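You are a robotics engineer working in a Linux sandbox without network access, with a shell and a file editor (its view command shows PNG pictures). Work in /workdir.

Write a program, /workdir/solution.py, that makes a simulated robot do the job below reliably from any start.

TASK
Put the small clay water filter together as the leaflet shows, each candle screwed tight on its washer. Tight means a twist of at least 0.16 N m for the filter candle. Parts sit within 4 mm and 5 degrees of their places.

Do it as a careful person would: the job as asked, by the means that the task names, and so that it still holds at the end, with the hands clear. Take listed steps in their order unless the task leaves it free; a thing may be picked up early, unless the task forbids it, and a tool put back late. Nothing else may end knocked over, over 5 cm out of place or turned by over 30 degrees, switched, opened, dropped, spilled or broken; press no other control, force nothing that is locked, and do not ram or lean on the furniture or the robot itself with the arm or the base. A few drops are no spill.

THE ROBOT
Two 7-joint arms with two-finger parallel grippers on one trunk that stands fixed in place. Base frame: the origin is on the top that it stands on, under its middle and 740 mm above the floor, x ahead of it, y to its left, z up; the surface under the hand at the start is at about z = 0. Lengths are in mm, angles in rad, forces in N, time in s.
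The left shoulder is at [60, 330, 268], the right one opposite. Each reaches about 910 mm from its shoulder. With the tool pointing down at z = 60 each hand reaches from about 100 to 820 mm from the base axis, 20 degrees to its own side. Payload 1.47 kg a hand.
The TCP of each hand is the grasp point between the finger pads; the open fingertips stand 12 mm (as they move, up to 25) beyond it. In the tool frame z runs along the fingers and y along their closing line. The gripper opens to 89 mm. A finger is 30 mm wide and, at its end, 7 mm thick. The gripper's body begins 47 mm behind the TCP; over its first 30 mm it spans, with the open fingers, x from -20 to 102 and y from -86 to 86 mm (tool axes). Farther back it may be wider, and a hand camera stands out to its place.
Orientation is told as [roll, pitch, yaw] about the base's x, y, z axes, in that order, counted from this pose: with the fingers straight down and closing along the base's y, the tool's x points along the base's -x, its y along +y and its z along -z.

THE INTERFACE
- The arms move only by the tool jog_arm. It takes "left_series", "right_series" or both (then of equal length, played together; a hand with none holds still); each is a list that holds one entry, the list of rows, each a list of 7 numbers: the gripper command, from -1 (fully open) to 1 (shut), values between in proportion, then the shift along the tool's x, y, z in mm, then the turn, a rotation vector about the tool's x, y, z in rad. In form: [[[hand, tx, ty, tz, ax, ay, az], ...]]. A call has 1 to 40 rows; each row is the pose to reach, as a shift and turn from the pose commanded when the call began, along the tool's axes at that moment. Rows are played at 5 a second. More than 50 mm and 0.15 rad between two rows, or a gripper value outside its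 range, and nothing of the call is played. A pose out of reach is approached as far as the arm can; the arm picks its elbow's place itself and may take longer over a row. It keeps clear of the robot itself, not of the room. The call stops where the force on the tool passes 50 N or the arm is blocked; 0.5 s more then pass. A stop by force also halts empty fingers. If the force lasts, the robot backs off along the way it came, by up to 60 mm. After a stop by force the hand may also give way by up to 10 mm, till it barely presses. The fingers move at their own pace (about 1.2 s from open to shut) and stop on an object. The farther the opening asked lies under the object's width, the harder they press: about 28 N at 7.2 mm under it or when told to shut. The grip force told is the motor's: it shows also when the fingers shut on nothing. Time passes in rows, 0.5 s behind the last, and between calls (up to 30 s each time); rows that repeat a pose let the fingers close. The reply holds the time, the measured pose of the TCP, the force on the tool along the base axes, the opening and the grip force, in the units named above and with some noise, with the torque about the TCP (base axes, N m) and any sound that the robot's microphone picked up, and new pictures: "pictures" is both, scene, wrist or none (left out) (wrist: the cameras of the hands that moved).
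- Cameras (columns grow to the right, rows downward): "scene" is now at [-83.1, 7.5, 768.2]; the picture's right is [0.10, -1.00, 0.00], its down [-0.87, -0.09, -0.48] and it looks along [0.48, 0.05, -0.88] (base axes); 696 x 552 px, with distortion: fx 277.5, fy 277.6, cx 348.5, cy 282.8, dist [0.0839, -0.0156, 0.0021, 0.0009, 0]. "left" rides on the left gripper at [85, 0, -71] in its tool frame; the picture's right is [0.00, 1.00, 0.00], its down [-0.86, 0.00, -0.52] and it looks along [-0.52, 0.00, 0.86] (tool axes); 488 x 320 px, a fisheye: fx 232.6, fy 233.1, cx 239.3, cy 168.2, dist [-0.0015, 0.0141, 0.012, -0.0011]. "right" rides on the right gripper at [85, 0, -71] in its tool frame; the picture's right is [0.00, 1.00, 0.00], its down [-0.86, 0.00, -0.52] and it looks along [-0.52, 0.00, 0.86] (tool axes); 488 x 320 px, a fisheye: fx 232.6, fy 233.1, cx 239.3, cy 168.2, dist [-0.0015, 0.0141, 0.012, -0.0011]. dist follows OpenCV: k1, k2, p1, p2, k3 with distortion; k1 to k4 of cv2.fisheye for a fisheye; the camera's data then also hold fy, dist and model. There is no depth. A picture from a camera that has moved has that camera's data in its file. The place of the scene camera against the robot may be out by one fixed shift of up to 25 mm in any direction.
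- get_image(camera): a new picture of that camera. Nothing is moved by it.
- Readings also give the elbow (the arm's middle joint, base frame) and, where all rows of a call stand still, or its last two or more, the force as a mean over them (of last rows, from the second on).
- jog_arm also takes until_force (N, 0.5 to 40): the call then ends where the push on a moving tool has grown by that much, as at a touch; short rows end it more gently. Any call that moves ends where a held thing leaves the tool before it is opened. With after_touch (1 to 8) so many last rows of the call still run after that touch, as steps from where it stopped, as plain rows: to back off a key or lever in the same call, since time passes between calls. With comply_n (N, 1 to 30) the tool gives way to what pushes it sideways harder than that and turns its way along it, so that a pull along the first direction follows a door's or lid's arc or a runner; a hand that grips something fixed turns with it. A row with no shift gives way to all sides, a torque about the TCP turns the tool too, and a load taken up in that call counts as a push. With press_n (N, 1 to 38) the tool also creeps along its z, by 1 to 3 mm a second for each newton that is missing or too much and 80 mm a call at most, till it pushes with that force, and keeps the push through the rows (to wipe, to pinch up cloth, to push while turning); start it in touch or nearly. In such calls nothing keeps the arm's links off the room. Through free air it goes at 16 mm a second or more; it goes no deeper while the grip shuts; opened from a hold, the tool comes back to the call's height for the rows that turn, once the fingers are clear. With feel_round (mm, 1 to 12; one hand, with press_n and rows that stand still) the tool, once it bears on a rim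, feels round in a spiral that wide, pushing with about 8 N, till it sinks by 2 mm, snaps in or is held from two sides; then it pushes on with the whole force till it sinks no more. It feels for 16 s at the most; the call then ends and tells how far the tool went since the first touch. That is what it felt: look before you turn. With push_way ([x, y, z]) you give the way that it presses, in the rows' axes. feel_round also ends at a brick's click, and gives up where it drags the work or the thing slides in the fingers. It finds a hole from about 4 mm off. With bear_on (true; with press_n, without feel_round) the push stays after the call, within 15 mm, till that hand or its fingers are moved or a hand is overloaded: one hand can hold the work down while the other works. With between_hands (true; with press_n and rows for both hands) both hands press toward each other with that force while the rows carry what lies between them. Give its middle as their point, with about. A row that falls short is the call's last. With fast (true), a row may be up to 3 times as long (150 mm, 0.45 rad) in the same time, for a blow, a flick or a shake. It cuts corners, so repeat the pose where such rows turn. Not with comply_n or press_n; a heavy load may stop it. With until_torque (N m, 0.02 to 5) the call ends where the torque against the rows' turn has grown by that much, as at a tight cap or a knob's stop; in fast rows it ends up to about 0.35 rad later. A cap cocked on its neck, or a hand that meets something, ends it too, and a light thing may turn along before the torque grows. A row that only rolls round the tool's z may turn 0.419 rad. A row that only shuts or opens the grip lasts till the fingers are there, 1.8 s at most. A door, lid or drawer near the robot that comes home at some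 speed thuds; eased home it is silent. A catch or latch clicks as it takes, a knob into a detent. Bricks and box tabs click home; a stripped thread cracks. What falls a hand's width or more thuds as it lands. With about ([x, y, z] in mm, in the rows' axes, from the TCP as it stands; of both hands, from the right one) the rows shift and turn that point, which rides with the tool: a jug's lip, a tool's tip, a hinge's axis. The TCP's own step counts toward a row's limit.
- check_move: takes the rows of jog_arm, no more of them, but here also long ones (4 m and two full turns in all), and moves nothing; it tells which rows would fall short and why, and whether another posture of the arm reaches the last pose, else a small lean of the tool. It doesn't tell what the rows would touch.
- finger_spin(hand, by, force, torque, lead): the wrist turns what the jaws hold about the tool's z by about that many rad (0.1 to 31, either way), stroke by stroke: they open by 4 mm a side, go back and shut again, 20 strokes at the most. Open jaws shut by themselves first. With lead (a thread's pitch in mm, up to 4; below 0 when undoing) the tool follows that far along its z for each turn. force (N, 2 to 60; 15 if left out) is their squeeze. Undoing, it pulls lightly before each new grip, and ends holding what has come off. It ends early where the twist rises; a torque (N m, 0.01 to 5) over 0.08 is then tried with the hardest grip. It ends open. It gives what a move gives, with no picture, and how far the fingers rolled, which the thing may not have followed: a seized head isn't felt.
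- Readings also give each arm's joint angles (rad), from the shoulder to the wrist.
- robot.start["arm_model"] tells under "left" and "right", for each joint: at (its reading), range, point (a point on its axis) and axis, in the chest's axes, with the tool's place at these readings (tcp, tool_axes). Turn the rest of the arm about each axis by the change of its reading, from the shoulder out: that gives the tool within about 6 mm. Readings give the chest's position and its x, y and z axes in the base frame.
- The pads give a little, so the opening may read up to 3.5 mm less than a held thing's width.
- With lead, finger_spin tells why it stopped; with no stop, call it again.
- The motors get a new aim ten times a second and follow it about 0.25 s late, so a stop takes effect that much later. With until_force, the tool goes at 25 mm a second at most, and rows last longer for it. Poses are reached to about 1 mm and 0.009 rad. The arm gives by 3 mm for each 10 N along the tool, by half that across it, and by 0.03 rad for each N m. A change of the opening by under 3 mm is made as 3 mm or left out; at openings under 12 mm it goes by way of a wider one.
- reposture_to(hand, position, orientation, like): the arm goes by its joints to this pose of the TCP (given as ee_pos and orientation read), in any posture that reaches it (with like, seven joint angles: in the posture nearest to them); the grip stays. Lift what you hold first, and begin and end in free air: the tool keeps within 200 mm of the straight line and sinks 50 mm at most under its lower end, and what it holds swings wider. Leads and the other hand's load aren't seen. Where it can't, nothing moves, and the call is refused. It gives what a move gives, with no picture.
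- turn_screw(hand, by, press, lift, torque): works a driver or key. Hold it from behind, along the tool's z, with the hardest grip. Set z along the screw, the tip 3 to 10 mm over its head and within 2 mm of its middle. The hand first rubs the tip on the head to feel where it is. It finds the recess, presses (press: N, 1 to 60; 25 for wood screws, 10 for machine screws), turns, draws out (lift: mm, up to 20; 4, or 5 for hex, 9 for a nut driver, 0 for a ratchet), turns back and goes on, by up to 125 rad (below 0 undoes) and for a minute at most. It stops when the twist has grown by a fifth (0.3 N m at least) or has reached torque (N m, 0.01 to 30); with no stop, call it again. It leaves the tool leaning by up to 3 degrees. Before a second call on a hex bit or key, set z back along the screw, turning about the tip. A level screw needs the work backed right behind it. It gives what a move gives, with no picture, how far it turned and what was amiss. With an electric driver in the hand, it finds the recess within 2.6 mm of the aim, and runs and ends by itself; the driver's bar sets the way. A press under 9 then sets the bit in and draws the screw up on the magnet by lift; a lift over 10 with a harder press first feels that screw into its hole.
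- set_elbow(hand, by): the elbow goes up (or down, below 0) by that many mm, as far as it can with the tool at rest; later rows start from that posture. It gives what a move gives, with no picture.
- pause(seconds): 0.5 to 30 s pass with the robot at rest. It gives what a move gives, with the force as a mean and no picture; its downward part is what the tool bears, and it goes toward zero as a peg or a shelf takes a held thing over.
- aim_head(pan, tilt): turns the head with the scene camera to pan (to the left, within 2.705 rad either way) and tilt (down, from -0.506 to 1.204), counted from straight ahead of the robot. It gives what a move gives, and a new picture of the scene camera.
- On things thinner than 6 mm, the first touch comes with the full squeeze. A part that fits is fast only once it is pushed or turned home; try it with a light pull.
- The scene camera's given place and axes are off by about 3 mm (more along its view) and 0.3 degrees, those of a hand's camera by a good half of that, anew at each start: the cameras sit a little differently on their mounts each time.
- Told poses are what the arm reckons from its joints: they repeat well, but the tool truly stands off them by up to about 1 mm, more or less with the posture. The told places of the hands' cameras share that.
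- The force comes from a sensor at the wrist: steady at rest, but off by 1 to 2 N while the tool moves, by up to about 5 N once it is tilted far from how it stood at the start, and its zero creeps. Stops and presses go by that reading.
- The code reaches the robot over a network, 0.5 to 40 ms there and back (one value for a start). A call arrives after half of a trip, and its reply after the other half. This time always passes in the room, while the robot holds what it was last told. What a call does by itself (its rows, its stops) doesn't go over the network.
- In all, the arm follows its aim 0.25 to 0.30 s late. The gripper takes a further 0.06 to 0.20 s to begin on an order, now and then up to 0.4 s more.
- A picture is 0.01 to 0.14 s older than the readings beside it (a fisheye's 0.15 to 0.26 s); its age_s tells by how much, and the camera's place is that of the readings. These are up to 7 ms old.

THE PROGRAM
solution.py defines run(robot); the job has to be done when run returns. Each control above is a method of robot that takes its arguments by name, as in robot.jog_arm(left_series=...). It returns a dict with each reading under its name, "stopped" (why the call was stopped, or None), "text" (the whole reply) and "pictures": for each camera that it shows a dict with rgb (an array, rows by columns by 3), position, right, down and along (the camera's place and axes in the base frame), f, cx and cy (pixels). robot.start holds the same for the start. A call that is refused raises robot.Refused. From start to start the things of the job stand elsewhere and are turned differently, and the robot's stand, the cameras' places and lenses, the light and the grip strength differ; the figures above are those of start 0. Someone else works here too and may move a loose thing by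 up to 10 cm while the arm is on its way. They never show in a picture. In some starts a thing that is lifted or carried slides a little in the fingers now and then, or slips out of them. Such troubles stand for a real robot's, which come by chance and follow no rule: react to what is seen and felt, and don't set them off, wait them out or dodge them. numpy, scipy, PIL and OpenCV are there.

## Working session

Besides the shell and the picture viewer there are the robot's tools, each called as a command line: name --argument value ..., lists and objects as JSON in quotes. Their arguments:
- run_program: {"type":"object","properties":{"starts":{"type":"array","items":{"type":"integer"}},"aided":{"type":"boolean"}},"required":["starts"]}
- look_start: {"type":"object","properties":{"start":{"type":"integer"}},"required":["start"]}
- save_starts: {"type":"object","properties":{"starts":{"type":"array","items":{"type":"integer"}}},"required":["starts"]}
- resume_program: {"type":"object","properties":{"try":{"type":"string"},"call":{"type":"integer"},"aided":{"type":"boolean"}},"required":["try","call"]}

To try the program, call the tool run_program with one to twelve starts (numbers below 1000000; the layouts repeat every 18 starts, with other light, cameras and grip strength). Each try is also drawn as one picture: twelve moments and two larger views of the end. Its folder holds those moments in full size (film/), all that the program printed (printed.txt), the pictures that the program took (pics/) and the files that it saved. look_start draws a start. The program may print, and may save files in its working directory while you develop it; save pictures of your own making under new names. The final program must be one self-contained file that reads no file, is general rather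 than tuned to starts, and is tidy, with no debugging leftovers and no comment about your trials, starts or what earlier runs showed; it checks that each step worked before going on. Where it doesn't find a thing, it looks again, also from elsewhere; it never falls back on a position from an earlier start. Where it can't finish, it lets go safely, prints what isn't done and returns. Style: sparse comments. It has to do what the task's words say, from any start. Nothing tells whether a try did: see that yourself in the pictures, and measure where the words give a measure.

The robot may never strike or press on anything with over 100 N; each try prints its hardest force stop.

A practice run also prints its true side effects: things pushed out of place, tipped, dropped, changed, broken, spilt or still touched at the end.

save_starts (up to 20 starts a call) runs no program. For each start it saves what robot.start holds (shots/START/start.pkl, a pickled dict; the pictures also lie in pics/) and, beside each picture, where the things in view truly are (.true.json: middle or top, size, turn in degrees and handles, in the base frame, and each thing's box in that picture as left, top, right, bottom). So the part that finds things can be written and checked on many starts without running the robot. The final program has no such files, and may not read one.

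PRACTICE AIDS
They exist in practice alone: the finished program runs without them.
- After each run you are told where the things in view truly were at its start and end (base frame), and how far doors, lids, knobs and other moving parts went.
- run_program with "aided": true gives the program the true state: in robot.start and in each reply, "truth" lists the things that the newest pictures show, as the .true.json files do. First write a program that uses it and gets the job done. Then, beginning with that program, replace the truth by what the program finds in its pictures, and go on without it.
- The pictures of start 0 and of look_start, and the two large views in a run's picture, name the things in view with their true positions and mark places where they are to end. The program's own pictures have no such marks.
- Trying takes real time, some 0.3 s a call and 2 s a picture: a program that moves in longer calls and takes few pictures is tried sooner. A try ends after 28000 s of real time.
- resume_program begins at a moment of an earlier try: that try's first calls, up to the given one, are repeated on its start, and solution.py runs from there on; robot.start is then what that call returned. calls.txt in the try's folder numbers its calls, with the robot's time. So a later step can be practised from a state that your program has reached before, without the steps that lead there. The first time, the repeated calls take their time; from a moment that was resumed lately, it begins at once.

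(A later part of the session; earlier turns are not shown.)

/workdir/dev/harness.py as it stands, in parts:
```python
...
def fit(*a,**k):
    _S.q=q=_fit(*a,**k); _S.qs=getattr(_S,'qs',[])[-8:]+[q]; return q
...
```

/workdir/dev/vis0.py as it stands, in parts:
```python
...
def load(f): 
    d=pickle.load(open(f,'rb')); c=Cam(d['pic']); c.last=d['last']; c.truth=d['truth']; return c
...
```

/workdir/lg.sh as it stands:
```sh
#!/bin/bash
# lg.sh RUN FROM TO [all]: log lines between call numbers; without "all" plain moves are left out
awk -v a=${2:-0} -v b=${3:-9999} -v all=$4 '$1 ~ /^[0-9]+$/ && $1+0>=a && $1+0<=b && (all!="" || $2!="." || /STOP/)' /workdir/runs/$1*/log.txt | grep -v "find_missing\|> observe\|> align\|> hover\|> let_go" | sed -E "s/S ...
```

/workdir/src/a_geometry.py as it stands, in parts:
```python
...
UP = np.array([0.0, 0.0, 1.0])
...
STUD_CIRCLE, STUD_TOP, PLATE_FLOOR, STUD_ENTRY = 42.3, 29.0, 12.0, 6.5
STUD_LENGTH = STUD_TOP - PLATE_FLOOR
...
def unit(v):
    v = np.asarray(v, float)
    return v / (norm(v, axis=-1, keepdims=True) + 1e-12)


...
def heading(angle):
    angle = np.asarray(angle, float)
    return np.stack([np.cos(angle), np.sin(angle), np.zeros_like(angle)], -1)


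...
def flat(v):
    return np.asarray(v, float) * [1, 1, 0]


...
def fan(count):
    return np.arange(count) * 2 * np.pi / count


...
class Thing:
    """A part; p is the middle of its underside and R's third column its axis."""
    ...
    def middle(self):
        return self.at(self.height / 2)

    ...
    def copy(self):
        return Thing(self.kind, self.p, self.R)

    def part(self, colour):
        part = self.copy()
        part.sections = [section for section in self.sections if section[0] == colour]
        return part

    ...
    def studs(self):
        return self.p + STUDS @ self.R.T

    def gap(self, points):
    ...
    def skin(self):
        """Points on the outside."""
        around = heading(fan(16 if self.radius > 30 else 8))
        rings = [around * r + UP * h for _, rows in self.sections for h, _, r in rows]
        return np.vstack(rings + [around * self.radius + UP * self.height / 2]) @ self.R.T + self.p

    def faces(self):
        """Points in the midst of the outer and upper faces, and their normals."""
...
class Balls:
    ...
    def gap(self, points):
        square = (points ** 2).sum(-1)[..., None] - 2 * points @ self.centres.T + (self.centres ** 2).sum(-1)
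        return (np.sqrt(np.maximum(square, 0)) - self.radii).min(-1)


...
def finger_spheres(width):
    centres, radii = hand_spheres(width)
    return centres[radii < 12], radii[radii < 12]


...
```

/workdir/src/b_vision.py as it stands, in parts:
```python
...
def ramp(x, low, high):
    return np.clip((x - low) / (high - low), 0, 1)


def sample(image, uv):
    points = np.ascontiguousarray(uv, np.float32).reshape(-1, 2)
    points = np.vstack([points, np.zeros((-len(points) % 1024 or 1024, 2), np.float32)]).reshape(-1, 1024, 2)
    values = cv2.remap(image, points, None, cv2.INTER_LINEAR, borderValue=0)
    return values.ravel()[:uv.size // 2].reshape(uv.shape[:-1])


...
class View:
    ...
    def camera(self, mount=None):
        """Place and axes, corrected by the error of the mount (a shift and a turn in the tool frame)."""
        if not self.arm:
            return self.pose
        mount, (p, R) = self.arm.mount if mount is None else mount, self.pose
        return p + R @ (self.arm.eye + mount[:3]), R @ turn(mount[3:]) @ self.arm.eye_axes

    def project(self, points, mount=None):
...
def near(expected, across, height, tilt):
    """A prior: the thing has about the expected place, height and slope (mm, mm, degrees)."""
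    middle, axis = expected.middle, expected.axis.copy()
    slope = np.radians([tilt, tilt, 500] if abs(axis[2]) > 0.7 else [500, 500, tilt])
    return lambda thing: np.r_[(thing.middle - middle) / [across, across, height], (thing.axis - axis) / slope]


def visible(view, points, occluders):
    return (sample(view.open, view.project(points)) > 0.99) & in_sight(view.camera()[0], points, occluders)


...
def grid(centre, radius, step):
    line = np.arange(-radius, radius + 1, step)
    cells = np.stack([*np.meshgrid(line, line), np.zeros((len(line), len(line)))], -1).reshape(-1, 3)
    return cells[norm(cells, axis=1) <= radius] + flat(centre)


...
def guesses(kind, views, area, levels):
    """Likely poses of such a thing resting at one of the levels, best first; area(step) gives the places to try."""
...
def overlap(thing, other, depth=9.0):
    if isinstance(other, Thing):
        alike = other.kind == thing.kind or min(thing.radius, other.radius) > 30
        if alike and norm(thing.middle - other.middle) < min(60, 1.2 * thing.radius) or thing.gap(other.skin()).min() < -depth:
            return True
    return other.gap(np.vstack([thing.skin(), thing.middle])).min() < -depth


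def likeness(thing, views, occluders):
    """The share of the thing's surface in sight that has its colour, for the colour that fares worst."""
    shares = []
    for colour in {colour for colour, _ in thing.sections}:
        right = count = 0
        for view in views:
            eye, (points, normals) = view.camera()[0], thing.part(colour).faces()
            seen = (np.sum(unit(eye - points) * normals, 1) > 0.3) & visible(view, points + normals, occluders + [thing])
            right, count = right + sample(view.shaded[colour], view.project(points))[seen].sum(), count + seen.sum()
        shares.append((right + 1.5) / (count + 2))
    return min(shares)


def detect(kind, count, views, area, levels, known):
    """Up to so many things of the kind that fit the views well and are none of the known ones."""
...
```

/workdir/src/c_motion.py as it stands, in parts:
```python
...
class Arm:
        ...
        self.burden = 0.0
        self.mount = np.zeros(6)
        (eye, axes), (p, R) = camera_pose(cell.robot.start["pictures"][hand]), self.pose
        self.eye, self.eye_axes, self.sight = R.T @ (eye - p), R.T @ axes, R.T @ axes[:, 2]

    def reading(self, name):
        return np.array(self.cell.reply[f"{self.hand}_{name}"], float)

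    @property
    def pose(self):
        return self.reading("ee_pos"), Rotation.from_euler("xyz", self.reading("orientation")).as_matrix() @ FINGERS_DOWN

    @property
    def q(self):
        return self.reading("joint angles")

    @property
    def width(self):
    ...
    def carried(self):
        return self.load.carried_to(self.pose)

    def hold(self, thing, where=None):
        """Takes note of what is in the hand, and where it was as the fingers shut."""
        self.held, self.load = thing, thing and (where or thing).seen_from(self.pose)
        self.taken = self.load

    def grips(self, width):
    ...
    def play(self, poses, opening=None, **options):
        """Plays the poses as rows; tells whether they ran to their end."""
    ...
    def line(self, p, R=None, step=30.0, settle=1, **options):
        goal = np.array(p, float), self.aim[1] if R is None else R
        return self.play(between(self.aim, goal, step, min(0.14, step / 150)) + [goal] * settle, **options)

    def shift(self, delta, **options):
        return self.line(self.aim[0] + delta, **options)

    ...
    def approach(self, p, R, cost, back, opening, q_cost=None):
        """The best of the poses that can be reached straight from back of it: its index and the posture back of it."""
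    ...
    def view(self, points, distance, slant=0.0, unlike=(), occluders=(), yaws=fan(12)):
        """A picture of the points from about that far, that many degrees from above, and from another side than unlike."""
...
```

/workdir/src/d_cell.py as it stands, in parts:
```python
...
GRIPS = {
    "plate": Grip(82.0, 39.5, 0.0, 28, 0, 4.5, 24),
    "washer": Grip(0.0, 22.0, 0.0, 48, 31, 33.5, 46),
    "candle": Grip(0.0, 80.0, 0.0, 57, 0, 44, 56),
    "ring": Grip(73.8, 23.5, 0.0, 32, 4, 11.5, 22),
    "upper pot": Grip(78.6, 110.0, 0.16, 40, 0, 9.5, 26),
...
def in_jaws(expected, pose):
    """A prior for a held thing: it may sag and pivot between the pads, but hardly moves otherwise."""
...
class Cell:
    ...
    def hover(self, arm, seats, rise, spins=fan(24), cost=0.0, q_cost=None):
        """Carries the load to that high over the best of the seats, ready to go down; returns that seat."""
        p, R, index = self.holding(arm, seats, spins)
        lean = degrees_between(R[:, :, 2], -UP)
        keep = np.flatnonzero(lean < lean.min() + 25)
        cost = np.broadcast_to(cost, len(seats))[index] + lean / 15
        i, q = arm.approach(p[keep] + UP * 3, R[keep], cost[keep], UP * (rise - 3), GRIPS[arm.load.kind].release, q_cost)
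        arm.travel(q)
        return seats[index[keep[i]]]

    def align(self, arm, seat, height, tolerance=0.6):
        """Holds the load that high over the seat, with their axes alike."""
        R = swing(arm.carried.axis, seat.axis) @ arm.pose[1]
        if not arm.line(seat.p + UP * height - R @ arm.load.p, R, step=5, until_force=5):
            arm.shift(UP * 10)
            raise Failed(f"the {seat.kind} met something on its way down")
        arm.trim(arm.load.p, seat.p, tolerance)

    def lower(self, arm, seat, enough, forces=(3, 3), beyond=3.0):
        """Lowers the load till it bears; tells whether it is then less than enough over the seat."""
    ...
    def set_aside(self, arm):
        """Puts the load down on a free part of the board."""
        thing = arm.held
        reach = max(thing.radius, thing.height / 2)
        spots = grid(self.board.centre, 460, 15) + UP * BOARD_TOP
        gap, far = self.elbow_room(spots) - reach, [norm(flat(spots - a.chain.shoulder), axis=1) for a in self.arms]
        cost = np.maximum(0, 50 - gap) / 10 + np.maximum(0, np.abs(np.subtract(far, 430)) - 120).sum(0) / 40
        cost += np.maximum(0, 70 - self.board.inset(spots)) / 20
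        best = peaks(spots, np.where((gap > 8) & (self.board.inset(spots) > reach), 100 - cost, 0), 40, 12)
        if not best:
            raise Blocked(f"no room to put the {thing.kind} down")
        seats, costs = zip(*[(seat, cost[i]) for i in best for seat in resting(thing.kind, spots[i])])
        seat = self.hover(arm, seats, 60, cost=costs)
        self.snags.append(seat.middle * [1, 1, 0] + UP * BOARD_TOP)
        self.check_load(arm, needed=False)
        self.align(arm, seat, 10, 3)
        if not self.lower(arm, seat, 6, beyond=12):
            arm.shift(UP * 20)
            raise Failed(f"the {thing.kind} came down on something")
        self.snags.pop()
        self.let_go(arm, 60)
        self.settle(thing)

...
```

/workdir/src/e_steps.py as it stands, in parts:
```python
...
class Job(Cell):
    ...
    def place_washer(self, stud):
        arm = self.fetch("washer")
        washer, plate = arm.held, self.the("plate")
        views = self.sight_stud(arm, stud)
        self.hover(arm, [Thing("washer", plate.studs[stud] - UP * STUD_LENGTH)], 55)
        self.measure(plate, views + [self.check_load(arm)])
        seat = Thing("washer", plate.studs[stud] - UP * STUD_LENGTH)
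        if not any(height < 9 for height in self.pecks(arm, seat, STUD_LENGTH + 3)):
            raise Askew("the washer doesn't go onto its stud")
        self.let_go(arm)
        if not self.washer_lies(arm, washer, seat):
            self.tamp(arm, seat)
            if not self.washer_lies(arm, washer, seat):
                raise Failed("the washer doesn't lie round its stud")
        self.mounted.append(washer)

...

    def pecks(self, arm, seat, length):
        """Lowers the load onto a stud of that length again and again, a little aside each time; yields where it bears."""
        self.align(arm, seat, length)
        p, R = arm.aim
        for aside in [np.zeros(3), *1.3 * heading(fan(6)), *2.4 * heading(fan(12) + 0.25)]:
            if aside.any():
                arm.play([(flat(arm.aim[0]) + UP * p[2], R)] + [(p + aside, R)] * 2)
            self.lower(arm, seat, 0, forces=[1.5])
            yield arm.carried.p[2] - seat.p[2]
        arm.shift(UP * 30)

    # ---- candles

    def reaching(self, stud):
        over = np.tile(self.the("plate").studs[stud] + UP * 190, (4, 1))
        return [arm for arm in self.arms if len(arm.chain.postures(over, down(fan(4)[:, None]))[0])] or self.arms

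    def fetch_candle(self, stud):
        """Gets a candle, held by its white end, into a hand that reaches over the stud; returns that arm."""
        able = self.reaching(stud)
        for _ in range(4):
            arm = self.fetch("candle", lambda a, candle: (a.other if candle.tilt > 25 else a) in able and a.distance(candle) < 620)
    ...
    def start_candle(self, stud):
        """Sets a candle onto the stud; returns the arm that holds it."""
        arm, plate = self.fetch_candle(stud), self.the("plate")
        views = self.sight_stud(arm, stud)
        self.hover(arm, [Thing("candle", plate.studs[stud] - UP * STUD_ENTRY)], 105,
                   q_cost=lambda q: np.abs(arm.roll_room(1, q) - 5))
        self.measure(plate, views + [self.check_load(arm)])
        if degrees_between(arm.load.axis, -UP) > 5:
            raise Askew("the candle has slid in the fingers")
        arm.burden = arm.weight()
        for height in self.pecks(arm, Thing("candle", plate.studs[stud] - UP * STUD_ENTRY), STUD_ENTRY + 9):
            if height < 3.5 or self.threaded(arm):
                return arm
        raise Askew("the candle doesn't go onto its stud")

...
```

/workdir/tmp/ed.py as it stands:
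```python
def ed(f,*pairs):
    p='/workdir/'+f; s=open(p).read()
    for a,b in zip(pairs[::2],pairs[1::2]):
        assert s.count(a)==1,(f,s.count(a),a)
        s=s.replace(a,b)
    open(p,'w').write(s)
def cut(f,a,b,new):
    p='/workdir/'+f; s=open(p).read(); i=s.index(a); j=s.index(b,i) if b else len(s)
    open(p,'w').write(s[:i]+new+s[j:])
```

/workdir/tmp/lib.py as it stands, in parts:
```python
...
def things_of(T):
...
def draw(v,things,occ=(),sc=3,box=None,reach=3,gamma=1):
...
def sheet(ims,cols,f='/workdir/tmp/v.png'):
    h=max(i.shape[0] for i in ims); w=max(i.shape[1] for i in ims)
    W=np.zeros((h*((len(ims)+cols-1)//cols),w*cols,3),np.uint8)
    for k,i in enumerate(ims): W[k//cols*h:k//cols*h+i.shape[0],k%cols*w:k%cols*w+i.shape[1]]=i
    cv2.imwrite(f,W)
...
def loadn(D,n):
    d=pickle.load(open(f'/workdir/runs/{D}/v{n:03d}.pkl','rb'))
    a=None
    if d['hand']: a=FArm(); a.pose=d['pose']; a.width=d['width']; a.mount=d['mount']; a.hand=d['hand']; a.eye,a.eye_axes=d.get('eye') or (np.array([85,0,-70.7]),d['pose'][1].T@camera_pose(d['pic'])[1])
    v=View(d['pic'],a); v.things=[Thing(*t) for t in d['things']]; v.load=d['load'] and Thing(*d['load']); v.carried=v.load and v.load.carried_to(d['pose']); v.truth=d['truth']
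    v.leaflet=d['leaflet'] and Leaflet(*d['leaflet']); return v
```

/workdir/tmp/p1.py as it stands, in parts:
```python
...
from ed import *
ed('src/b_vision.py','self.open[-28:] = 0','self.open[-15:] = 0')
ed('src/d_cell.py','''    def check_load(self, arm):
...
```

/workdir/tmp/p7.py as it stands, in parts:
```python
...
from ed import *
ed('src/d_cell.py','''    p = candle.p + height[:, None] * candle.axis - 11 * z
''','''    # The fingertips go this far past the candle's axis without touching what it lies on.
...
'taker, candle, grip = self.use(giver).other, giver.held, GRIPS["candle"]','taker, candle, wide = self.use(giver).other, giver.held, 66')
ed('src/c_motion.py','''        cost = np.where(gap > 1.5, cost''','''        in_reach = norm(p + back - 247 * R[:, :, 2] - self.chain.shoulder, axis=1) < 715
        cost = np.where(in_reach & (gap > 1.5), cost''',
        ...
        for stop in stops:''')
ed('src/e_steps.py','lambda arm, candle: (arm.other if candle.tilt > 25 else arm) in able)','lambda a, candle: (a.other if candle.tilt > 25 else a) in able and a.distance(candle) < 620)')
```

```bash
cd /workdir && W=150 ./lg.sh 036_start6 130 192 | grep -v 'STOP' | head -50; echo; W=150 ./lg.sh 036_start14 130 189 | grep -v 'STOP' | head -40
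```

```text
 130 = measure True q0.97 [v29,v30] <plate [371.3 82.3 163.2] tilt 0.2> err[-0.7 0.3 -0.8] tt0 ty-40.0 yaw -70.1 [0, 1, 2]
 130 #### step 3 call 130 cpu 28
 130 > place_washer 0
 130 > pick R <washer [276.2 -247.6 21.] tilt 0.0>
 130 = approach [276.2 -247.5 41.3] z[-1.3 -1.3 -9.8] x[7. 7. -1.8] cost 0.5 q[0.4 -0.5 0. 2.8 -0.1 1. -0.3]
 135 = measure True q0.93 [v31] <washer [275.7 -248.4 21.1] tilt 0.0> err[-0.3 -1.4 0.1] tt0 ty45.0
 135 = approach [275.7 -248.3 41.5] z[-1.3 -1.3 -9.8] x[7. 7. -1.8] cost 0.5 q[0.4 -0.5 0. 2.8 -0.1 1. -0.3]
 138 = measure True q0.97 [v31,v32] <washer [275.8 -248.4 21.5] tilt 0.0> err[-0.2 -1.4 0.5] tt0 ty45.0
 141 > ease_out
 145 = measure True q0.88 [v33] <plate [372. 81.8 164.] tilt 0.0> err[-0. -0.2 0.] tt0 ty-40.0 yaw -70.0 [0, 1, 2]
 145 = approach [386.2 41.9 186.6] z[-0.5 -1.7 -9.8] x[2.6 9.5 -1.8] cost 0.7 q[0.9 0.2 0. 1.7 -0.1 1.4 -0.4]
 148 = check_load q0.80/0.80 v34 mid [2.2 0.9 14.1] axis [-8.8 -0.7 -56.6] err[1.6 3.7 3.9] tt4 ty75.0
 148 = measure True q0.88 [v33,v34] <plate [372. 81.9 164.] tilt 0.0> err[0. -0.1 0.] tt0 ty-40.0 yaw -70.0 [0, 1, 2]
 150 = lower False off [-0.1 0.1 20.]
 152 = lower False off [1.7 0.3 20.]
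 154 = lower False off [0.7 0.5 19.9]
 156 = lower False off [-0.3 1.9 19.9]
 158 = lower False off [-1.8 -0.3 20.]
 160 = lower False off [-0.7 -1.2 19.8]
 162 = lower False off [0.2 -1.4 19.9]
 164 = lower False off [3. 0.8 19.8]
 166 = lower False off [1.9 1.9 19.8]
 168 = lower False off [-0.1 1.3 19.7]
 170 = lower False off [0.1 2.4 19.6]
 172 = lower False off [-2. 1.7 19.7]
 174 = lower False off [-2.1 0.9 19.7]
 176 = lower False off [-2.5 -1.2 19.8]
 178 = lower False off [-2.4 -1.1 19.6]
 180 = lower False off [-0.6 -3.6 19.6]
 182 = lower False off [0.5 -2. 19.6]
 184 = lower False off [1.8 -1.8 19.3]
 186 = lower False off [1.9 -0.2 19.5]
 187 ! place_washer Askew the washer doesn't go onto its stud
 187 > recover the washer doesn't go onto its stud 1
 187 > set_aside R
 187 ! approach Blocked the right hand has no free way in
 187 ! hover Blocked the right hand has no free way in
 187 ! set_aside Blocked the right hand has no free way in
 187 > place_washer 0
 191 = measure True q0.94 [v35] <plate [372.8 82.3 164.] tilt 0.0> err[0.8 -0.7 0.] tt0 ty-40.0 yaw -69.8 [0, 1, 2]
 191 ! approach Blocked the right hand has no free way in
 191 ! hover Blocked the right hand has no free way in
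 191 ! place_washer Blocked the right hand has no free way in
 191 > recover the right hand has no free way in 2
 191 > set_aside R
 191 ! approach Blocked the right hand has no free way in
 191 ! hover Blocked the right hand has no free way in
 191 ! set_aside Blocked the right hand has no free way in
 191 > place_washer 0

 130 = measure True q0.87 [v29,v30] <washer [451.3 212.9 164.5] tilt 0.9> err[0.3 0.9 1.5] tt0 ty180.0
 130 #### step 4 call 130 cpu 26
 130 > place_washer 1
 130 > pick R <washer [620.3 -184.6 25.1] tilt 0.6>
 130 = approach [620.3 -184.6 45.1] z[0. 0. -10.] x[-0. -10. 0.] cost 0.0 q[0.3 0.5 0. 1.7 -0. 0.9 1.8]
 134 = measure True q0.93 [v31] <washer [620.7 -185.6 25.2] tilt 0.6> err[0.7 0.4 4.2] tt0 ty90.0
 134 = approach [620.7 -185.6 45.2] z[0. 0. -10.] x[-0. -10. 0.] cost 0.0 q[0.3 0.5 0. 1.7 -0. 0.9 1.8]
 137 = measure True q0.97 [v31,v32] <washer [620.5 -186.1 24.4] tilt 0.6> err[0.5 -0.1 3.4] tt0 ty90.0
 140 > ease_out
 145 = measure True q0.93 [v33] <plate [454.1 170.6 164.] tilt 0.0> err[0.1 0.6 0.] tt0 ty123.0 yaw 93.5 [0, 1, 2]
 145 = approach [419. 147. 186.5] z[-0.1 -0.1 -10.] x[5. -8.7 0.] cost 0.0 q[0.9 0.4 0. 1.4 0. 1.3 2.]
 148 = check_load q0.79/0.79 v34 mid [-0.9 0.3 16.5] axis [-1.9 1.5 -57.2] err[1.3 -1.9 3.2] tt1 ty120.0
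 148 = measure True q0.91 [v33,v34] <plate [454.1 170.8 164.] tilt 0.0> err[0.1 0.8 0.] tt0 ty123.0 yaw 93.5 [0, 1, 2]
 150 = lower False off [0.3 0.3 19.]
 152 = lower False off [1.2 -0.4 18.3]
 154 = lower False off [1.1 1.1 19.]
 156 = lower False off [-0.7 1.3 19.1]
 158 = lower False off [-1.2 -0. 18.9]
 160 = lower False off [-0.4 -1.1 18.1]
 162 = lower False off [0.2 -1.4 17.3]
 164 = lower False off [1.9 0.3 18.8]
 166 = lower False off [1.9 2.6 18.8]
 168 = lower False off [0.8 2.4 19.]
 170 = lower False off [-1.2 1.1 19.]
 172 = lower False off [-1.3 2.5 19.1]
 174 = lower False off [-2.3 1. 19.1]
 176 = lower False off [-2.2 -1.2 19.]
 178 = lower False off [-1.9 -1.8 19.1]
 180 = lower False off [-0.5 -2.3 17.3]
 182 = lower False off [0.5 -1.6 7.9]
 189 = measure True q0.88 [v35,v36] <washer [417.9 148.2 164.] tilt 0.3> err[-0.1 0.2 1.] tt0 ty120.0
 189 #### step 5 call 189 cpu 29
 189 > place_washer 2
 189 > pick R <washer [620.2 -240.2 25.2] tilt 0.7>
 189 = approach [620.2 -240.2 45.2] z[0. 0. -10.] x[-0. -10. 0.] cost 0.0 q[0.2 0.4 0. 1.8 -0. 0.9 1.7]
```

```bash
cd /workdir && grep -h 'check_load' runs/03[2-6]*/log.txt runs/02[6-9]*/log.txt | grep ' [12][0-9]\.[0-9]*\] axis' | grep -v 'mid \[ *-\?[0-9.]* *-\?[67][0-9]\|mid \[ *-\?1[0-9]\.' | sed -E 's/ +/ /g; s/.*check_load//' | cut -c1-110; python - <<'E'
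import sys; sys.path.insert(0,'/workdir/tmp')
from lib import *
ims=[]
for D,n in (('036_start6',34),('036_start14',34),('036_start14',28)):
  for raw in (0,1):
    v=loadn(D,n); t=v.carried.copy(); q=fit(t,[v],in_jaws(t,v.pose),v.things,(14,8,5,3,2))
    im=draw(v,[] if raw else [t],v.things,3); u=(v.project(t.middle)*3).astype(int); ims.append(im[u[1]-130:u[1]+130,u[0]-200:u[0]+200])
sheet(ims[::2]+ims[1::2],3)
E
```

```text
 q0.87/0.87 v27 mid [ -0.4 -80.6 27.6] axis [ 0.5 -1.1 -57.3] err[-0.9 -0.9 0.9] tt1 ty76.0
 q0.72/0.72 v33 mid [ 3.3 -0.2 18.7] axis [-10.9 0.7 -56.3] err[-0.6 -0.4 0.6] tt2 ty75.0
 q0.88/0.88 v39 mid [ 6.9 -0.2 20.1] axis [-22.8 0.3 -52.5] err[-0.6 0.2 1.3] tt3 ty104.0
 q0.89/0.89 v45 mid [ 6.6 0.7 19.5] axis [-19.8 0. -53.8] err[ 0.1 -0.1 0.7] tt2 ty100.0
 q0.72/0.72 v26 mid [ 0.5 0.1 20.3] axis [ 0.2 1.1 -57.3] err[-0.4 0.5 -0.4] tt2 ty135.0
 q0.73/0.73 v32 mid [ 0.3 -0.2 20.1] axis [ -0.7 0.6 -57.3] err[-1. 0.6 -1.1] tt1 ty180.0
 q0.71/0.71 v38 mid [-0.1 0. 18.4] axis [ -1. 0.3 -57.3] err[ 1.1 -0.2 0.9] tt1 ty165.0
 q0.94/0.94 v95 mid [-0. 0.5 29.6] axis [ 0.4 0. -57.3] err[-0.2 -0.2 -0.9] tt0 ty-75.0
 q0.92/0.92 v20 mid [-0.1 81.5 25.3] axis [ 0.2 0.8 -57.3] err[ 0.3 -0.3 0.7] tt1 ty124.0
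 q0.70/0.70 v26 mid [ 0.8 -0.1 20.6] axis [ 0.1 0.5 -57.3] err[-0.4 0.5 -0.3] tt1 ty135.0
 q0.66/0.66 v32 mid [ 0.2 -0.1 19.4] axis [ 0.3 0.2 -57.3] err[-0.8 0.3 -0.4] tt0 ty165.0
 q0.58/0.71 v38 mid [-0.2 0.2 17.7] axis [ -0.6 -0.6 -57.3] err[ 1.7 -0. 2.3] tt1 ty165.0
 q0.93/0.93 v20 mid [ 0.2 -81.7 24.9] axis [ 0.2 -0.8 -57.3] err[0.6 0.1 0.7] tt1 ty-41.0
 q0.86/0.86 v26 mid [ 3.5 -0.3 18.5] axis [-10.1 -3.4 -56.3] err[0.3 0.1 1.1] tt4 ty75.0
 q0.88/0.88 v32 mid [ 6.6 -0.5 18.9] axis [-19.9 4.2 -53.6] err[-0.3 -0.7 0.2] tt4 ty120.0
 q0.88/0.88 v38 mid [ 7.4 0.3 20.2] axis [-18.9 0.4 -54.1] err[-0.4 -0.5 0.2] tt0 ty121.0
 q0.90/0.90 v82 mid [-0.6 0.6 29.6] axis [ 0.5 -0.3 -57.3] err[ 0.3 0.5 -0.3] tt0 ty-45.0
 q0.92/0.92 v22 mid [-0. 81.9 25.3] axis [ -0.1 0.8 -57.3] err[0.2 0.4 0.7] tt1 ty123.0
 q0.86/0.86 v28 mid [-0.5 0.2 18.1] axis [ 0.5 0.5 -57.3] err[0.4 0.7 1.7] tt4 ty180.0
 q0.79/0.79 v34 mid [-0.9 0.3 16.5] axis [ -1.9 1.5 -57.2] err[ 1.3 -1.9 3.2] tt1 ty120.0
 q0.71/0.71 v40 mid [-0.4 0.2 18.5] axis [ -0.4 0.9 -57.3] err[ 0.2 -0.2 1.7] tt1 ty165.0
 q0.86/0.86 v88 mid [-0.8 -0.1 29.6] axis [ 0.2 0. -57.3] err[-0.1 1.9 -1.2] tt0 ty105.0
 q0.92/0.92 v23 mid [-0.2 82.1 24.1] axis [ 0.1 0.9 -57.3] err[1. 0.6 1.4] tt1 ty125.0
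 q0.82/0.82 v33 mid [-0. 0.7 17.9] axis [ 3.2 0.7 -57.2] err[-2.6 1.7 -2.2] tt0 ty136.0
 q0.80/0.80 v39 mid [-0. 0.5 19.5] axis [ 0.8 0.2 -57.3] err[-0.2 -0.1 -0.1] tt2 ty180.0
 q0.76/0.76 v45 mid [ 0.5 0.3 19.4] axis [ 0.7 1.2 -57.3] err[-0.2 -0.5 0.6] tt2 ty120.0
 q0.93/0.93 v20 mid [ 0. -82. 24.2] axis [ 0.3 -1. -57.3] err[-0.6 0.5 1.2] tt1 ty-40.0
 q0.83/0.83 v26 mid [ 3.3 -0.3 18.6] axis [ -9.4 -3.9 -56.4] err[ 0.2 -1.1 1.4] tt2 ty75.0
 q0.90/0.90 v32 mid [ 6.8 -0.4 19.5] axis [-19.1 1.3 -54. ] err[-0.2 -0.8 1.5] tt0 ty120.0
 q0.75/0.75 v38 mid [ 6.8 -0.2 19.1] axis [-18.9 0.3 -54.1] err[ 0.3 -0.5 0.6] tt1 ty105.0
 q0.86/0.86 v82 mid [-0.5 0. 29.9] axis [ 0.5 -0.1 -57.3] err[-0.2 0. -0.8] tt0 ty-75.0
 q0.80/0.80 v34 mid [ 2.2 0.9 14.1] axis [ -8.8 -0.7 -56.6] err[1.6 3.7 3.9] tt4 ty75.0
 q0.69/0.69 v29 mid [ 3.5 0.3 19.3] axis [-11.2 -0.1 -56.2] err[ 0.4 -0.4 0.6] tt0 ty75.0
 q0.90/0.90 v35 mid [ 6.7 0.6 18.6] axis [-20.4 -2.5 -53.5] err[-0. -0.4 1.5] tt2 ty105.0
 q0.89/0.89 v41 mid [ 6.4 0.1 18.7] axis [-20.2 2.3 -53.6] err[-1.1 0.6 1.1] tt3 ty105.0
```

View /workdir/tmp/v.png

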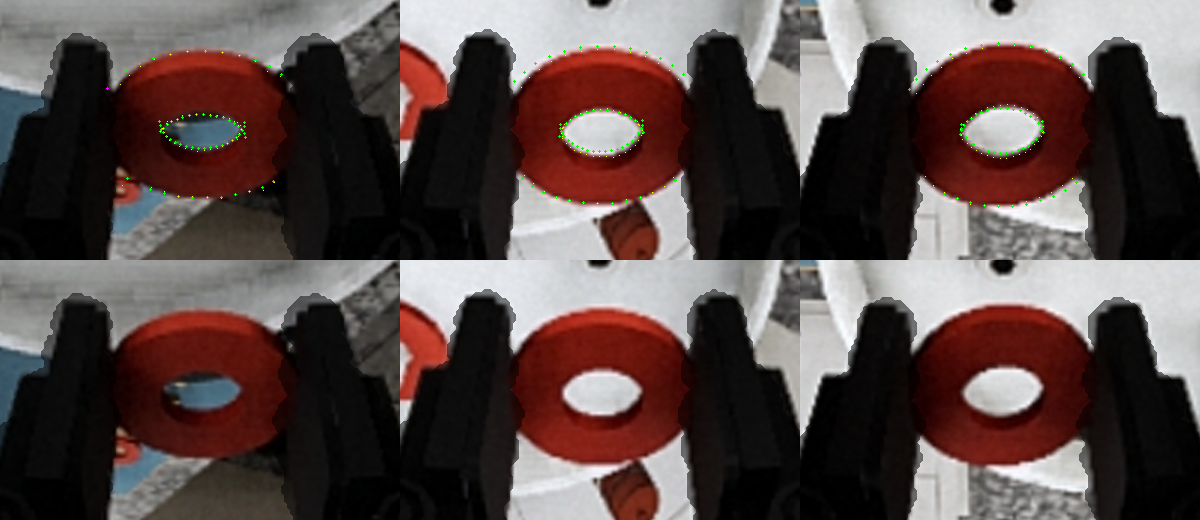

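```bash
cd /workdir && python - <<'E'
import re,glob
for f in sorted(glob.glob('/workdir/runs/03[2-6]*/log.txt')+glob.glob('/workdir/runs/02[6-9]*/log.txt')):
    L=open(f).read().split('\n'); kind=None
    for i,l in enumerate(L):
        if '> place_washer' in l: kind='W'
        elif '> mount_candle' in l: kind='C'
        elif '#### step' in l: kind=None
        if kind and 'check_load' in l and 'err' in l:
            e=np=[float(x) for x in re.search(r'err\[(.*?)\]',l).group(1).split()]
            hs=[]
            for m in L[i+1:i+70]:
                if '= lower' in m: hs.append(float(re.search(r'off \[(.*?)\]',m).group(1).split()[2]))
                if '> screw' in m or '> let_go' in m or '!' in m or 'check_load' in m: break
            if len(hs)>1: print(f[14:26],kind,e,' '.join(f'{h-e[2]:.1f}' for h in hs[:9]),len(hs))
E
W=150 ./lg.sh 036_start17 301 335 | grep -v 'approach'; W=150 ./lg.sh 036_start5 193 216| grep -v 'approach';  W=150 ./lg.sh 036_start6 60 82| grep -v 'approach'
```

```text
029_start3/l W [0.4, -0.4, 0.6] 13.4 15.0 15.7 14.2 5.0 5
029_start3/l W [-0.0, -0.4, 1.5] 13.8 6.1 2
029_start3/l W [-1.1, 0.6, 1.1] 14.3 15.2 13.7 5.5 4
032_start0/l W [-0.6, 0.2, 1.3] 14.1 14.7 14.5 4.1 4
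032_start2/l W [1.1, -0.2, 0.9] 13.8 3.8 2
032_start2/l C [-0.6, 1.4, 4.1] 3.0 5.2 3.5 -0.4 -0.3 5.1 6.0 6.4 7.2 19
033_start0/l C [0.6, -0.4, -0.6] 3.5 3.3 5.7 5.1 4
034_start2/l W [1.7, -0.0, 2.3] 15.0 3.0 2
036_start14/ W [1.3, -1.9, 3.2] 15.8 15.1 15.8 15.9 15.7 14.9 14.1 15.6 15.6 17
036_start17/ W [-2.6, 1.7, -2.2] 16.2 16.1 16.1 15.1 16.0 16.0 16.1 16.1 16.0 13
036_start5/l W [-0.2, -0.8, 1.5] 14.1 15.1 15.8 16.1 14.6 4.8 6
036_start5/l W [0.3, -0.5, 0.6] 13.8 14.0 13.5 13.9 5.4 5
036_start6/l W [1.6, 3.7, 3.9] 16.1 16.1 16.0 16.0 16.1 15.9 16.0 15.9 15.9 19
 301 #### step 7 call 301 cpu 40
 301 > mount_candle 1
 301 > pick L <candle [409.9 316.1 34.5] tilt 90.0>
 306 = measure True q0.89 [v53] <candle [408.7 315.7 34.5] tilt 90.0> err[-1.3 0.7 0.5] tt90 ty-31.0
 309 = measure True q0.91 [v53,v54] <candle [408.7 315.6 34.7] tilt 89.9> err[-1.3 0.6 0.7] tt90 ty-31.0
 311 . jog l t497 [419.2 332. 66.1] w 55.9 g 0.1 F [0.6 1.1 0.3] Mz 0.02 q7 -2.29 force': 4} STOP 7
 312 ! pick Failed the hand met something on its way to the candle
 312 ! mount_candle Failed the hand met something on its way to the candle
 312 > recover the hand met something on its way to the 1
 312 > mount_candle 1
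 312 > pick L <candle [408.7 315.6 34.5] tilt 90.0>
 316 = measure False q0.21 [v55] <candle [408.7 315.6 34.5] tilt 90.0> err[0.7 33.6 0.5] tt90 ty-25.0
 316 = measure False q0.21 [v55] <candle [408.7 315.6 34.5] tilt 90.0> err[0.7 33.6 0.5] tt90 ty-25.0
 322 ! observe Lost the candle isn't where it was
 322 ! pick Lost the candle isn't where it was
 322 ! mount_candle Lost the candle isn't where it was
 322 > recover the candle isn't where it was 2
 322 > mount_candle 1
 322 > pick L <candle [639.3 563.7 34.5] tilt 90.0>
 326 = measure True q0.92 [v58] <candle [638.4 561.8 34.3] tilt 90.0> err[-0.6 -2.2 0.3] tt90 ty-136.0
 329 = measure True q0.93 [v58,v59] <candle [638.4 561.7 34.1] tilt 90.0> err[-0.6 -2.3 0.1] tt90 ty-136.0
 332 > ease_out
 333 > set_aside L
 193 = measure True q0.83 [v39,v40] <washer [329.7 88. 163.] tilt 1.1> err[-0.3 -0. -0.] tt0 ty105.0
 193 #### step 6 call 193 cpu 30
 193 > mount_candle 0
 193 > pick L <candle [414. 248.9 33.8] tilt 87.5>
 198 = measure True q0.90 [v41] <candle [412.9 248.7 33.7] tilt 87.5> err[-0.1 -0.3 -0.3] tt90 ty-43.0
 201 = measure True q0.86 [v41,v42] <candle [412.9 248.7 33.7] tilt 87.7> err[-0.1 -0.3 -0.3] tt90 ty-43.0
 206 ! pick Failed the grasp missed the candle
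 206 ! mount_candle Failed the grasp missed the candle
 206 > recover the grasp missed the candle 1
 206 > mount_candle 0
 206 > pick L <candle [412.9 248.7 34.5] tilt 90.0>
 210 = measure False q0.11 [v43] <candle [412.9 248.7 34.5] tilt 90.0> err[-61.1 -49.3 0.5] tt90 ty94.0
 210 = measure False q0.12 [v43] <candle [412.9 248.7 34.5] tilt 90.0> err[-61.1 -49.3 0.5] tt90 ty94.0
 60 = calibrate q0.97 [-1. 1.4 0.4 0.1 -0.9 -0.5]
 60 = measure True q0.98 [v1,v2,v3,v4] <lower pot [372.1 81.5 82.6] tilt 0.7> err[1. 0.6 -2.4] tt0 ty45.0
 60 = measure True q0.98 [v4,v5,v6] <upper pot [728.7 391.1 68.2] tilt 6.1> err[0.7 1.1 0.2] tt7 ty-132.0
 60 = measure True q0.96 [v2,v3,v4,v5] <lid [588.1 128.7 33.1] tilt 0.9> err[1.1 1.7 -1.9] tt0 ty45.0
 60 = measure True q0.90 [v1,v2,v3] <plate [116.9 -144.4 27.8] tilt 1.8> err[-0.1 0.6 0.8] tt0 ty45.0 yaw 15.2 [0, 1, 2]
 60 #### step 1 call 60 cpu 17
 60 > secure_candles
 60 > pick L <candle [201.3 60.8 34.5] tilt 90.0>
 65 = measure True q0.89 [v17] <candle [201.6 60.8 34.4] tilt 90.0> err[0.6 -0.2 0.4] tt90 ty173.0
 68 = measure True q0.93 [v17,v18] <candle [201.4 60.7 33.9] tilt 89.9> err[0.4 -0.3 -0.1] tt90 ty173.0
 70 . jog l t104 [199.9 45.7 61.] w 56.8 g 0.0 F [0.1 -0.2 0.1] Mz -0.01 q7 -0.59 force': 4} STOP 8
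 71 ! pick Failed the hand met something on its way to the candle
 71 ! secure_candles Failed the hand met something on its way to the candle
 71 > recover the hand met something on its way to the 1
 71 > secure_candles
 71 > pick L <candle [201.4 60.7 34.5] tilt 90.0>
 75 = measure False q0.11 [v19] <candle [201.4 60.7 34.5] tilt 90.0> err[-3.6 61.7 0.5] tt90 ty-175.0
 75 = measure False q0.13 [v19] <candle [201.4 60.7 34.5] tilt 90.0> err[-3.6 61.7 0.5] tt90 ty-175.0
```

```bash
cd /workdir && cat > tmp/raw.py <<'E'
import sys,pickle,cv2,numpy as np
sys.path.insert(0,'/workdir/tmp')
from lib import sheet
ims=[cv2.resize(pickle.load(open(f'/workdir/runs/{sys.argv[1]}/v{int(n):03d}.pkl','rb'))['pic']['rgb'][...,::-1],None,fx=float(sys.argv[2]),fy=float(sys.argv[2])) for n in sys.argv[4:]]
sheet(ims,int(sys.argv[3]))
E
python tmp/raw.py 036_start17 0.9 3 55 56 57; W=150 ./lg.sh 036_start17 406 450 | grep -v 'approach' | head -20
```

```text
 406 #### step 8 call 406 cpu 53
 406 > mount_candle 2
 406 > hunt [candle]
 426 > pick L <candle [406.6 283.7 33.8] tilt 89.0>
 431 = measure True q0.85 [v72] <candle [406.3 282.8 33.8] tilt 89.0> err[-0.7 0.8 -0.2] tt90 ty-25.0
 435 = measure True q0.74 [v72,v73] <candle [406.8 282.3 34.1] tilt 89.1> err[-0.2 0.3 0.1] tt90 ty-25.0
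 438 > ease_out
 440 > hand_over L
 444 = check_load q0.79/0.79 v74 mid [-16.2 0.7 15.1] axis [-56. -0.1 12.1] err[1.1 0.6 -1.2] tt45 ty-3.0
```

View /workdir/tmp/v.png

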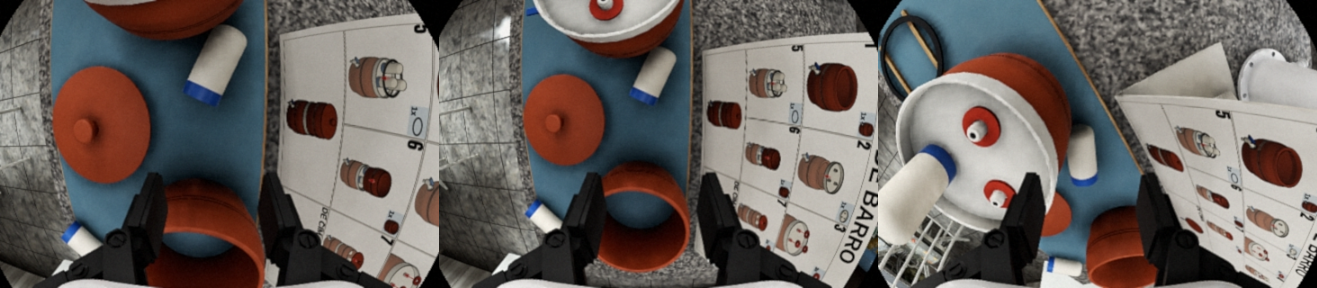

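```bash
cd /workdir && cat > tmp/dd.py <<'E'
import sys; sys.path.insert(0,'/workdir/tmp')
from lib import *
D='036_start17'; vs=[loadn(D,n) for n in (56,57)]; v=vs[0]
old=min([t for t in v.things if t.kind=='candle'],key=lambda t:norm(t.middle-[408,315,34])); known=[t for t in v.things if t is not old]+[v.leaflet]
area=lambda step:grid(old.middle,220,step)
for s,t in guesses('candle',vs,area,{0,12.,161.})[:12]:
    others=[o for o in known if o.gap(t.middle)<260]
    ov=[getattr(o,'kind','leaf') for o in others if overlap(t,o,15)]; m=t.middle.copy()
    close=[x for x in vs if visible(x,t.skin(),others).mean()>.35]
    q=fit(t,close,near(t,30,3,4),others,(12,7,4,3)) if close else 0
    print(f'{s:.2f}',m,t.middle,t.axis,ov,len(close),f'q{q:.2f}',close and likeness(t,close,others))
print([(t.middle,t.axis) for t in detect('candle',1,vs,area,{0,12.,161.},known)])
E
python tmp/dd.py; W=150 ./lg.sh 036_start17 316 322 all
```

```text
0.64 [483.69 150.61 206.25] [491.94 151.3  209.33] [-0.03  0.01  1.  ] ['candle'] 1 q0.79 0.9459571838378906
0.62 [409.57 287.48  34.5 ] [407.03 282.11  35.09] [-0.43 -0.9   0.02] [] 2 q0.81 0.3621045128773835
0.59 [500.64 145.71 183.5 ] [517.68 144.89 183.35] [ 0.97 -0.24  0.  ] [] 1 q0.38 0.375
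0.58 [408.69 295.61  45.25] [407.65 285.02  44.16] [ 0.02 -0.08 -1.  ] [] 2 q0.28 0.16666666666666666
0.57 [563.69 160.61  57.25] [563.69 160.61  57.25] [ 0.  0. -1.] [] 0 q0.00 []
0.54 [404.57 292.48  22.5 ] [407.29 282.46  33.18] [-0.43 -0.9  -0.01] [] 2 q0.81 0.35655374042058396
0.53 [473.59 202.55 183.5 ] [466.05 210.61 183.93] [-0.57  0.82  0.01] [] 1 q0.30 0.36021648753773083
0.51 [467.82 188.73 183.5 ] [457.67 177.46 182.98] [ 0.61  0.79 -0.03] [] 1 q0.18 0.28358337879180906
0.50 [430.57 174.73 183.5 ] [441.31 174.06 184.5 ] [-0.85  0.53  0.01] [] 1 q0.25 0.4077688455581665
0.50 [431.75 125.71 183.5 ] [436.77 117.39 182.83] [-0.99 -0.11  0.02] [] 1 q0.17 0.16666666666666666
0.50 [568.69 165.61  45.25] [568.69 165.61  45.25] [ 0.  0. -1.] [] 0 q0.00 []
0.49 [403.69 285.61  57.25] [410.39 290.33  57.15] [-0.01  0.01 -1.  ] [] 2 q0.34 0.25
[]
 316 = measure False q0.21 [v55] <candle [408.7 315.6 34.5] tilt 90.0> err[0.7 33.6 0.5] tt90 ty-25.0
 316 = measure False q0.21 [v55] <candle [408.7 315.6 34.5] tilt 90.0> err[0.7 33.6 0.5] tt90 ty-25.0
 317 . rep l t504 [407.9 373.4 284.5] w 55.9 g 0.1 F [0.2 0. -0.2] Mz -0.02 q7 -1.92 
 320 . rep l t508 [349.1 213.3 236.4] w 55.7 g 0.2 F [-0.1 0.3 -0.2] Mz 0.01 q7 -1.71 
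 322 ! observe Lost the candle isn't where it was
 322 ! pick Lost the candle isn't where it was
 322 ! mount_candle Lost the candle isn't where it was
 322 > recover the candle isn't where it was 2
 322 > mount_candle 1
 322 > pick L <candle [639.3 563.7 34.5] tilt 90.0>
 322 = approach [650. 552.8 45.5] z[0. -0. -10.] x[7. -7.2 0.] cost 0.5 q[-0.4 0.6 0. 1.4 0. 1.1 -1.2]
```

```bash
cd /workdir && cat > tmp/dd.py <<'E'
import sys; sys.path.insert(0,'/workdir/tmp')
from lib import *
D='036_start17'
for n in (55,56,57,72,53):
    v=loadn(D,n); T=min([t for t in things_of(v.truth) if t.kind=='candle'],key=lambda t:norm(t.middle-[408,290,34]))
    occ=[t for t in v.things if norm(t.middle-T.middle)>50]+[v.leaflet]
    q=fit(T,[v],near(T,30,3,4),occ,(5,3,2))
    for colour in ('blue','white'):
        eye,(points,normals)=v.camera()[0],T.part(colour).faces()
        seen=(np.sum(unit(eye-points)*normals,1)>0.3)&visible(v,points+normals,occ+[T]); uv=v.project(points)[seen]
        print(n,f'{q:.2f}',colour,seen.sum(),sample(v.shaded[colour],uv).round(1), np.array([sample(v.rgb[...,k].copy(),uv) for k in range(3)]).T.round().astype(int)[::3].tolist())
E
python tmp/dd.py
```

```text
55 0.82 blue 9 [1. 1. 1. 1. 1. 1. 1. 1. 1.] [[11, 38, 98], [36, 66, 134], [11, 39, 99]]
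55 0.82 white 15 [0.4 0.4 0.6 0.9 1.  1.  1.  0.8 0.5 0.3 0.4 0.4 0.5 0.6 0.5] [[80, 77, 72], [147, 145, 138], [155, 152, 148], [45, 43, 39], [123, 121, 115]]
56 0.83 blue 10 [1. 1. 1. 1. 1. 1. 1. 1. 1. 1.] [[34, 62, 121], [24, 59, 136], [31, 59, 122], [22, 42, 83]]
56 0.83 white 16 [0.4 0.4 0.4 0.4 0.8 1.  1.  0.9 0.8 0.5 0.1 0.3 0.4 0.4 0.4 0.5] [[74, 71, 69], [127, 123, 117], [162, 158, 153], [123, 123, 121], [65, 63, 58], [129, 129, 126]]
57 0.71 blue 8 [1. 1. 1. 1. 1. 1. 1. 1.] [[27, 55, 122], [31, 74, 163], [21, 58, 136]]
57 0.71 white 42 [0.4 0.5 0.8 1.  1.  1.  1.  1.  0.7 0.  0.3 0.4 0.4 0.4 0.4 0.4 0.4 0.4 0.  0.  0.  0.  0.1 0.1 0.2 0.2 0.2 0.2 0.1 0.1 0.1 0.1 0.1 0.1 0.  0.  0.  0.  0.  0.  0.  0. ] [[118, 113, 108], [172, 171, 165], [181, 180, 176], [55, 37, 31], [95, 92, 84], [114, 112, 103], [18, 16, 15], [27, 26, 23], [39, 38, 34], [37, 36, 34], [31, 33, 31], [27, 27, 27], [20, 23, 21], [20, 19, 16]]
72 0.85 blue 9 [1. 1. 1. 1. 1. 1. 1. 1. 1.] [[31, 66, 135], [35, 79, 169], [34, 72, 156]]
72 0.85 white 16 [0.4 0.4 0.4 0.8 1.  1.  1.  1.  0.9 0.  0.3 0.4 0.4 0.4 0.6 0.6] [[100, 99, 95], [167, 166, 159], [190, 190, 187], [58, 38, 31], [115, 112, 105], [156, 154, 147]]
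53 0.88 blue 9 [1. 1. 1. 1. 1. 1. 1. 1. 1.] [[16, 43, 104], [32, 65, 140], [15, 41, 99]]
53 0.88 white 16 [1.  1.  1.  1.  1.  1.  1.  0.9 0.7 0.4 0.4 0.6 1.  1.  1.  0.9] [[154, 155, 152], [179, 178, 178], [164, 164, 158], [83, 81, 78], [157, 155, 149], [157, 158, 154]]
```

```bash
cd /workdir && cat > tmp/e1.py <<'E'
import sys; sys.path.insert(0,'tmp')
from ed import *
ed('src/b_vision.py','''            right, count = right + sample(view.shaded[colour], view.project(points))[seen].sum(), count + seen.sum()
''','''            lit = seen * np.clip(0.3 + 1.5 * normals[:, 2], 0.2, 1)
            right, count = right + lit @ ramp(sample(view.shaded[colour], view.project(points)), 0, 0.8), count + lit.sum()
''')
cut('src/e_steps.py','    def pecks(self, arm, seat, length):','    # ---- candles','''    def pecks(self, arm, seat, length):
        """Lowers the load onto a stud of that length again and again, a little aside each time; yields where it bears."""
        close, highest = [np.zeros(3), *1.3 * heading(fan(6))], 0.0
        for asides in (close, close + [*2.4 * heading(fan(12) + 0.25)]):
            self.align(arm, seat, length + 5)
            p, R = arm.aim
            for aside in asides:
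                if aside.any():
                    arm.play([(flat(arm.aim[0]) + UP * p[2], R)] + [(p + aside, R)] * 2)
                self.lower(arm, seat, 0, forces=[1.5])
                highest = max(highest, arm.carried.p[2] - seat.p[2])
                yield arm.carried.p[2] - seat.p[2]
                if asides is close and highest > length + 0.3:
                    break
            # The camera is unsure of how far off the load is; the height at which it bore on the stud settles that.
            ray = arm.carried.p - arm.pose[0] - arm.pose[1] @ arm.eye
            arm.load.p += arm.pose[1].T @ ray * np.clip(length - 1 - highest, -8, 4) / ray[2]
            arm.line(flat(arm.aim[0]) + UP * (p[2] + 3))
        arm.shift(UP * 25)

''')
ed('src/e_steps.py','self.pecks(arm, seat, STUD_LENGTH + 3)','self.pecks(arm, seat, STUD_LENGTH)',
'''        for height in self.pecks(arm, Thing("candle", plate.studs[stud] - UP * STUD_ENTRY), STUD_ENTRY + 9):''',
'''        for height in self.pecks(arm, Thing("candle", plate.studs[stud] - UP * STUD_ENTRY), STUD_ENTRY, 9):''',
'self.pecks(arm, seat, STUD_LENGTH)','self.pecks(arm, seat, STUD_LENGTH, 5)',
'def pecks(self, arm, seat, length):','def pecks(self, arm, seat, length, clear):','self.align(arm, seat, length + 5)','self.align(arm, seat, length + clear)')
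ed('src/d_cell.py','''        i, q = arm.approach(p[keep] + UP * 3, R[keep], cost[keep], UP * (rise - 3), GRIPS[arm.load.kind].release, q_cost)
''','''        lift = UP * (3 + arm.protrusion(R[keep])[:, None])
        i, q = arm.approach(p[keep] + lift, R[keep], cost[keep], UP * rise - lift, GRIPS[arm.load.kind].release, q_cost)
''','''        self.align(arm, seat, 10, 3)
        if not self.lower(arm, seat, 6, beyond=12):''','''        tips = arm.protrusion(arm.aim[1])
        self.align(arm, seat, 10 + tips, 3)
        if not self.lower(arm, seat, 6 + tips, beyond=12):''')
ed('src/c_motion.py','''    @property
    def other(self):''','''    def protrusion(self, R):
        """How far the fingertips stand below the load with the tool turned like that."""
        centres, radii = finger_spheres(self.width)
        return np.maximum(0, (R[..., 2, :] @ self.load.skin().T).min(-1) - (R[..., 2, :] @ centres.T - radii).min(-1))

    @property
    def other(self):''')
ed('src/c_motion.py','self.taken = self.load\n','self.taken = thing and self.load.copy()\n')
E
python tmp/e1.py; sed -i 's/^D=.036_start17.$/D="036_start17"/' tmp/dd.py; cat tmp/det.py | head -40
```

```text
exec(open('/workdir/tmp/lib.py').read())
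for D in (sys.argv[1:] or sorted(glob.glob('runs/01[345]_start*'))):
    try: T=pickle.load(open(D+'/truth.pkl','rb'))
    except: continue
    TH=things_of(T); arms={}; t0=time.time()
    vs=[loadv(f,arms) for f in sorted(glob.glob(D+'/*survey.pkl'))]
    out=D[-7:]; b=find_board(vs); L=find_leaflet(vs,b)
    known=[L] if L else []
    for k,n,lv in (('lower pot',1,[12]),('upper pot',1,[12]),('lid',1,[12]),('plate',1,[12]),('ring',1,[19]),('washer',3,[19]),('candle',3,[0,12])):
        f=detect(k,n,vs,b.centre,680,lv,known); known+=f; out+=f' |{k[:3]}'+('' if len(f)==n else ' MISSING')
        if k=='lower pot':
            w=find_tap(f[0],vs); known.append(Balls([f[0].p+w*r+UP*h for r,h in((100,50),(120,60),(140,70))],22)); out+=f' tap{np.degrees(bearing(w)):.0f}'
        for t in f:
            o=min([x for x in TH if x.kind==k],key=lambda x:norm(x.middle-t.middle))
            out+=f' {t.quality:.2f}/{norm(flat(t.middle-o.middle)):.0f},{(t.middle-o.middle)[2]:.0f},{degrees_between(t.axis,o.axis):.0f}'
    print(out,f't {time.time()-t0:.1f}')
```

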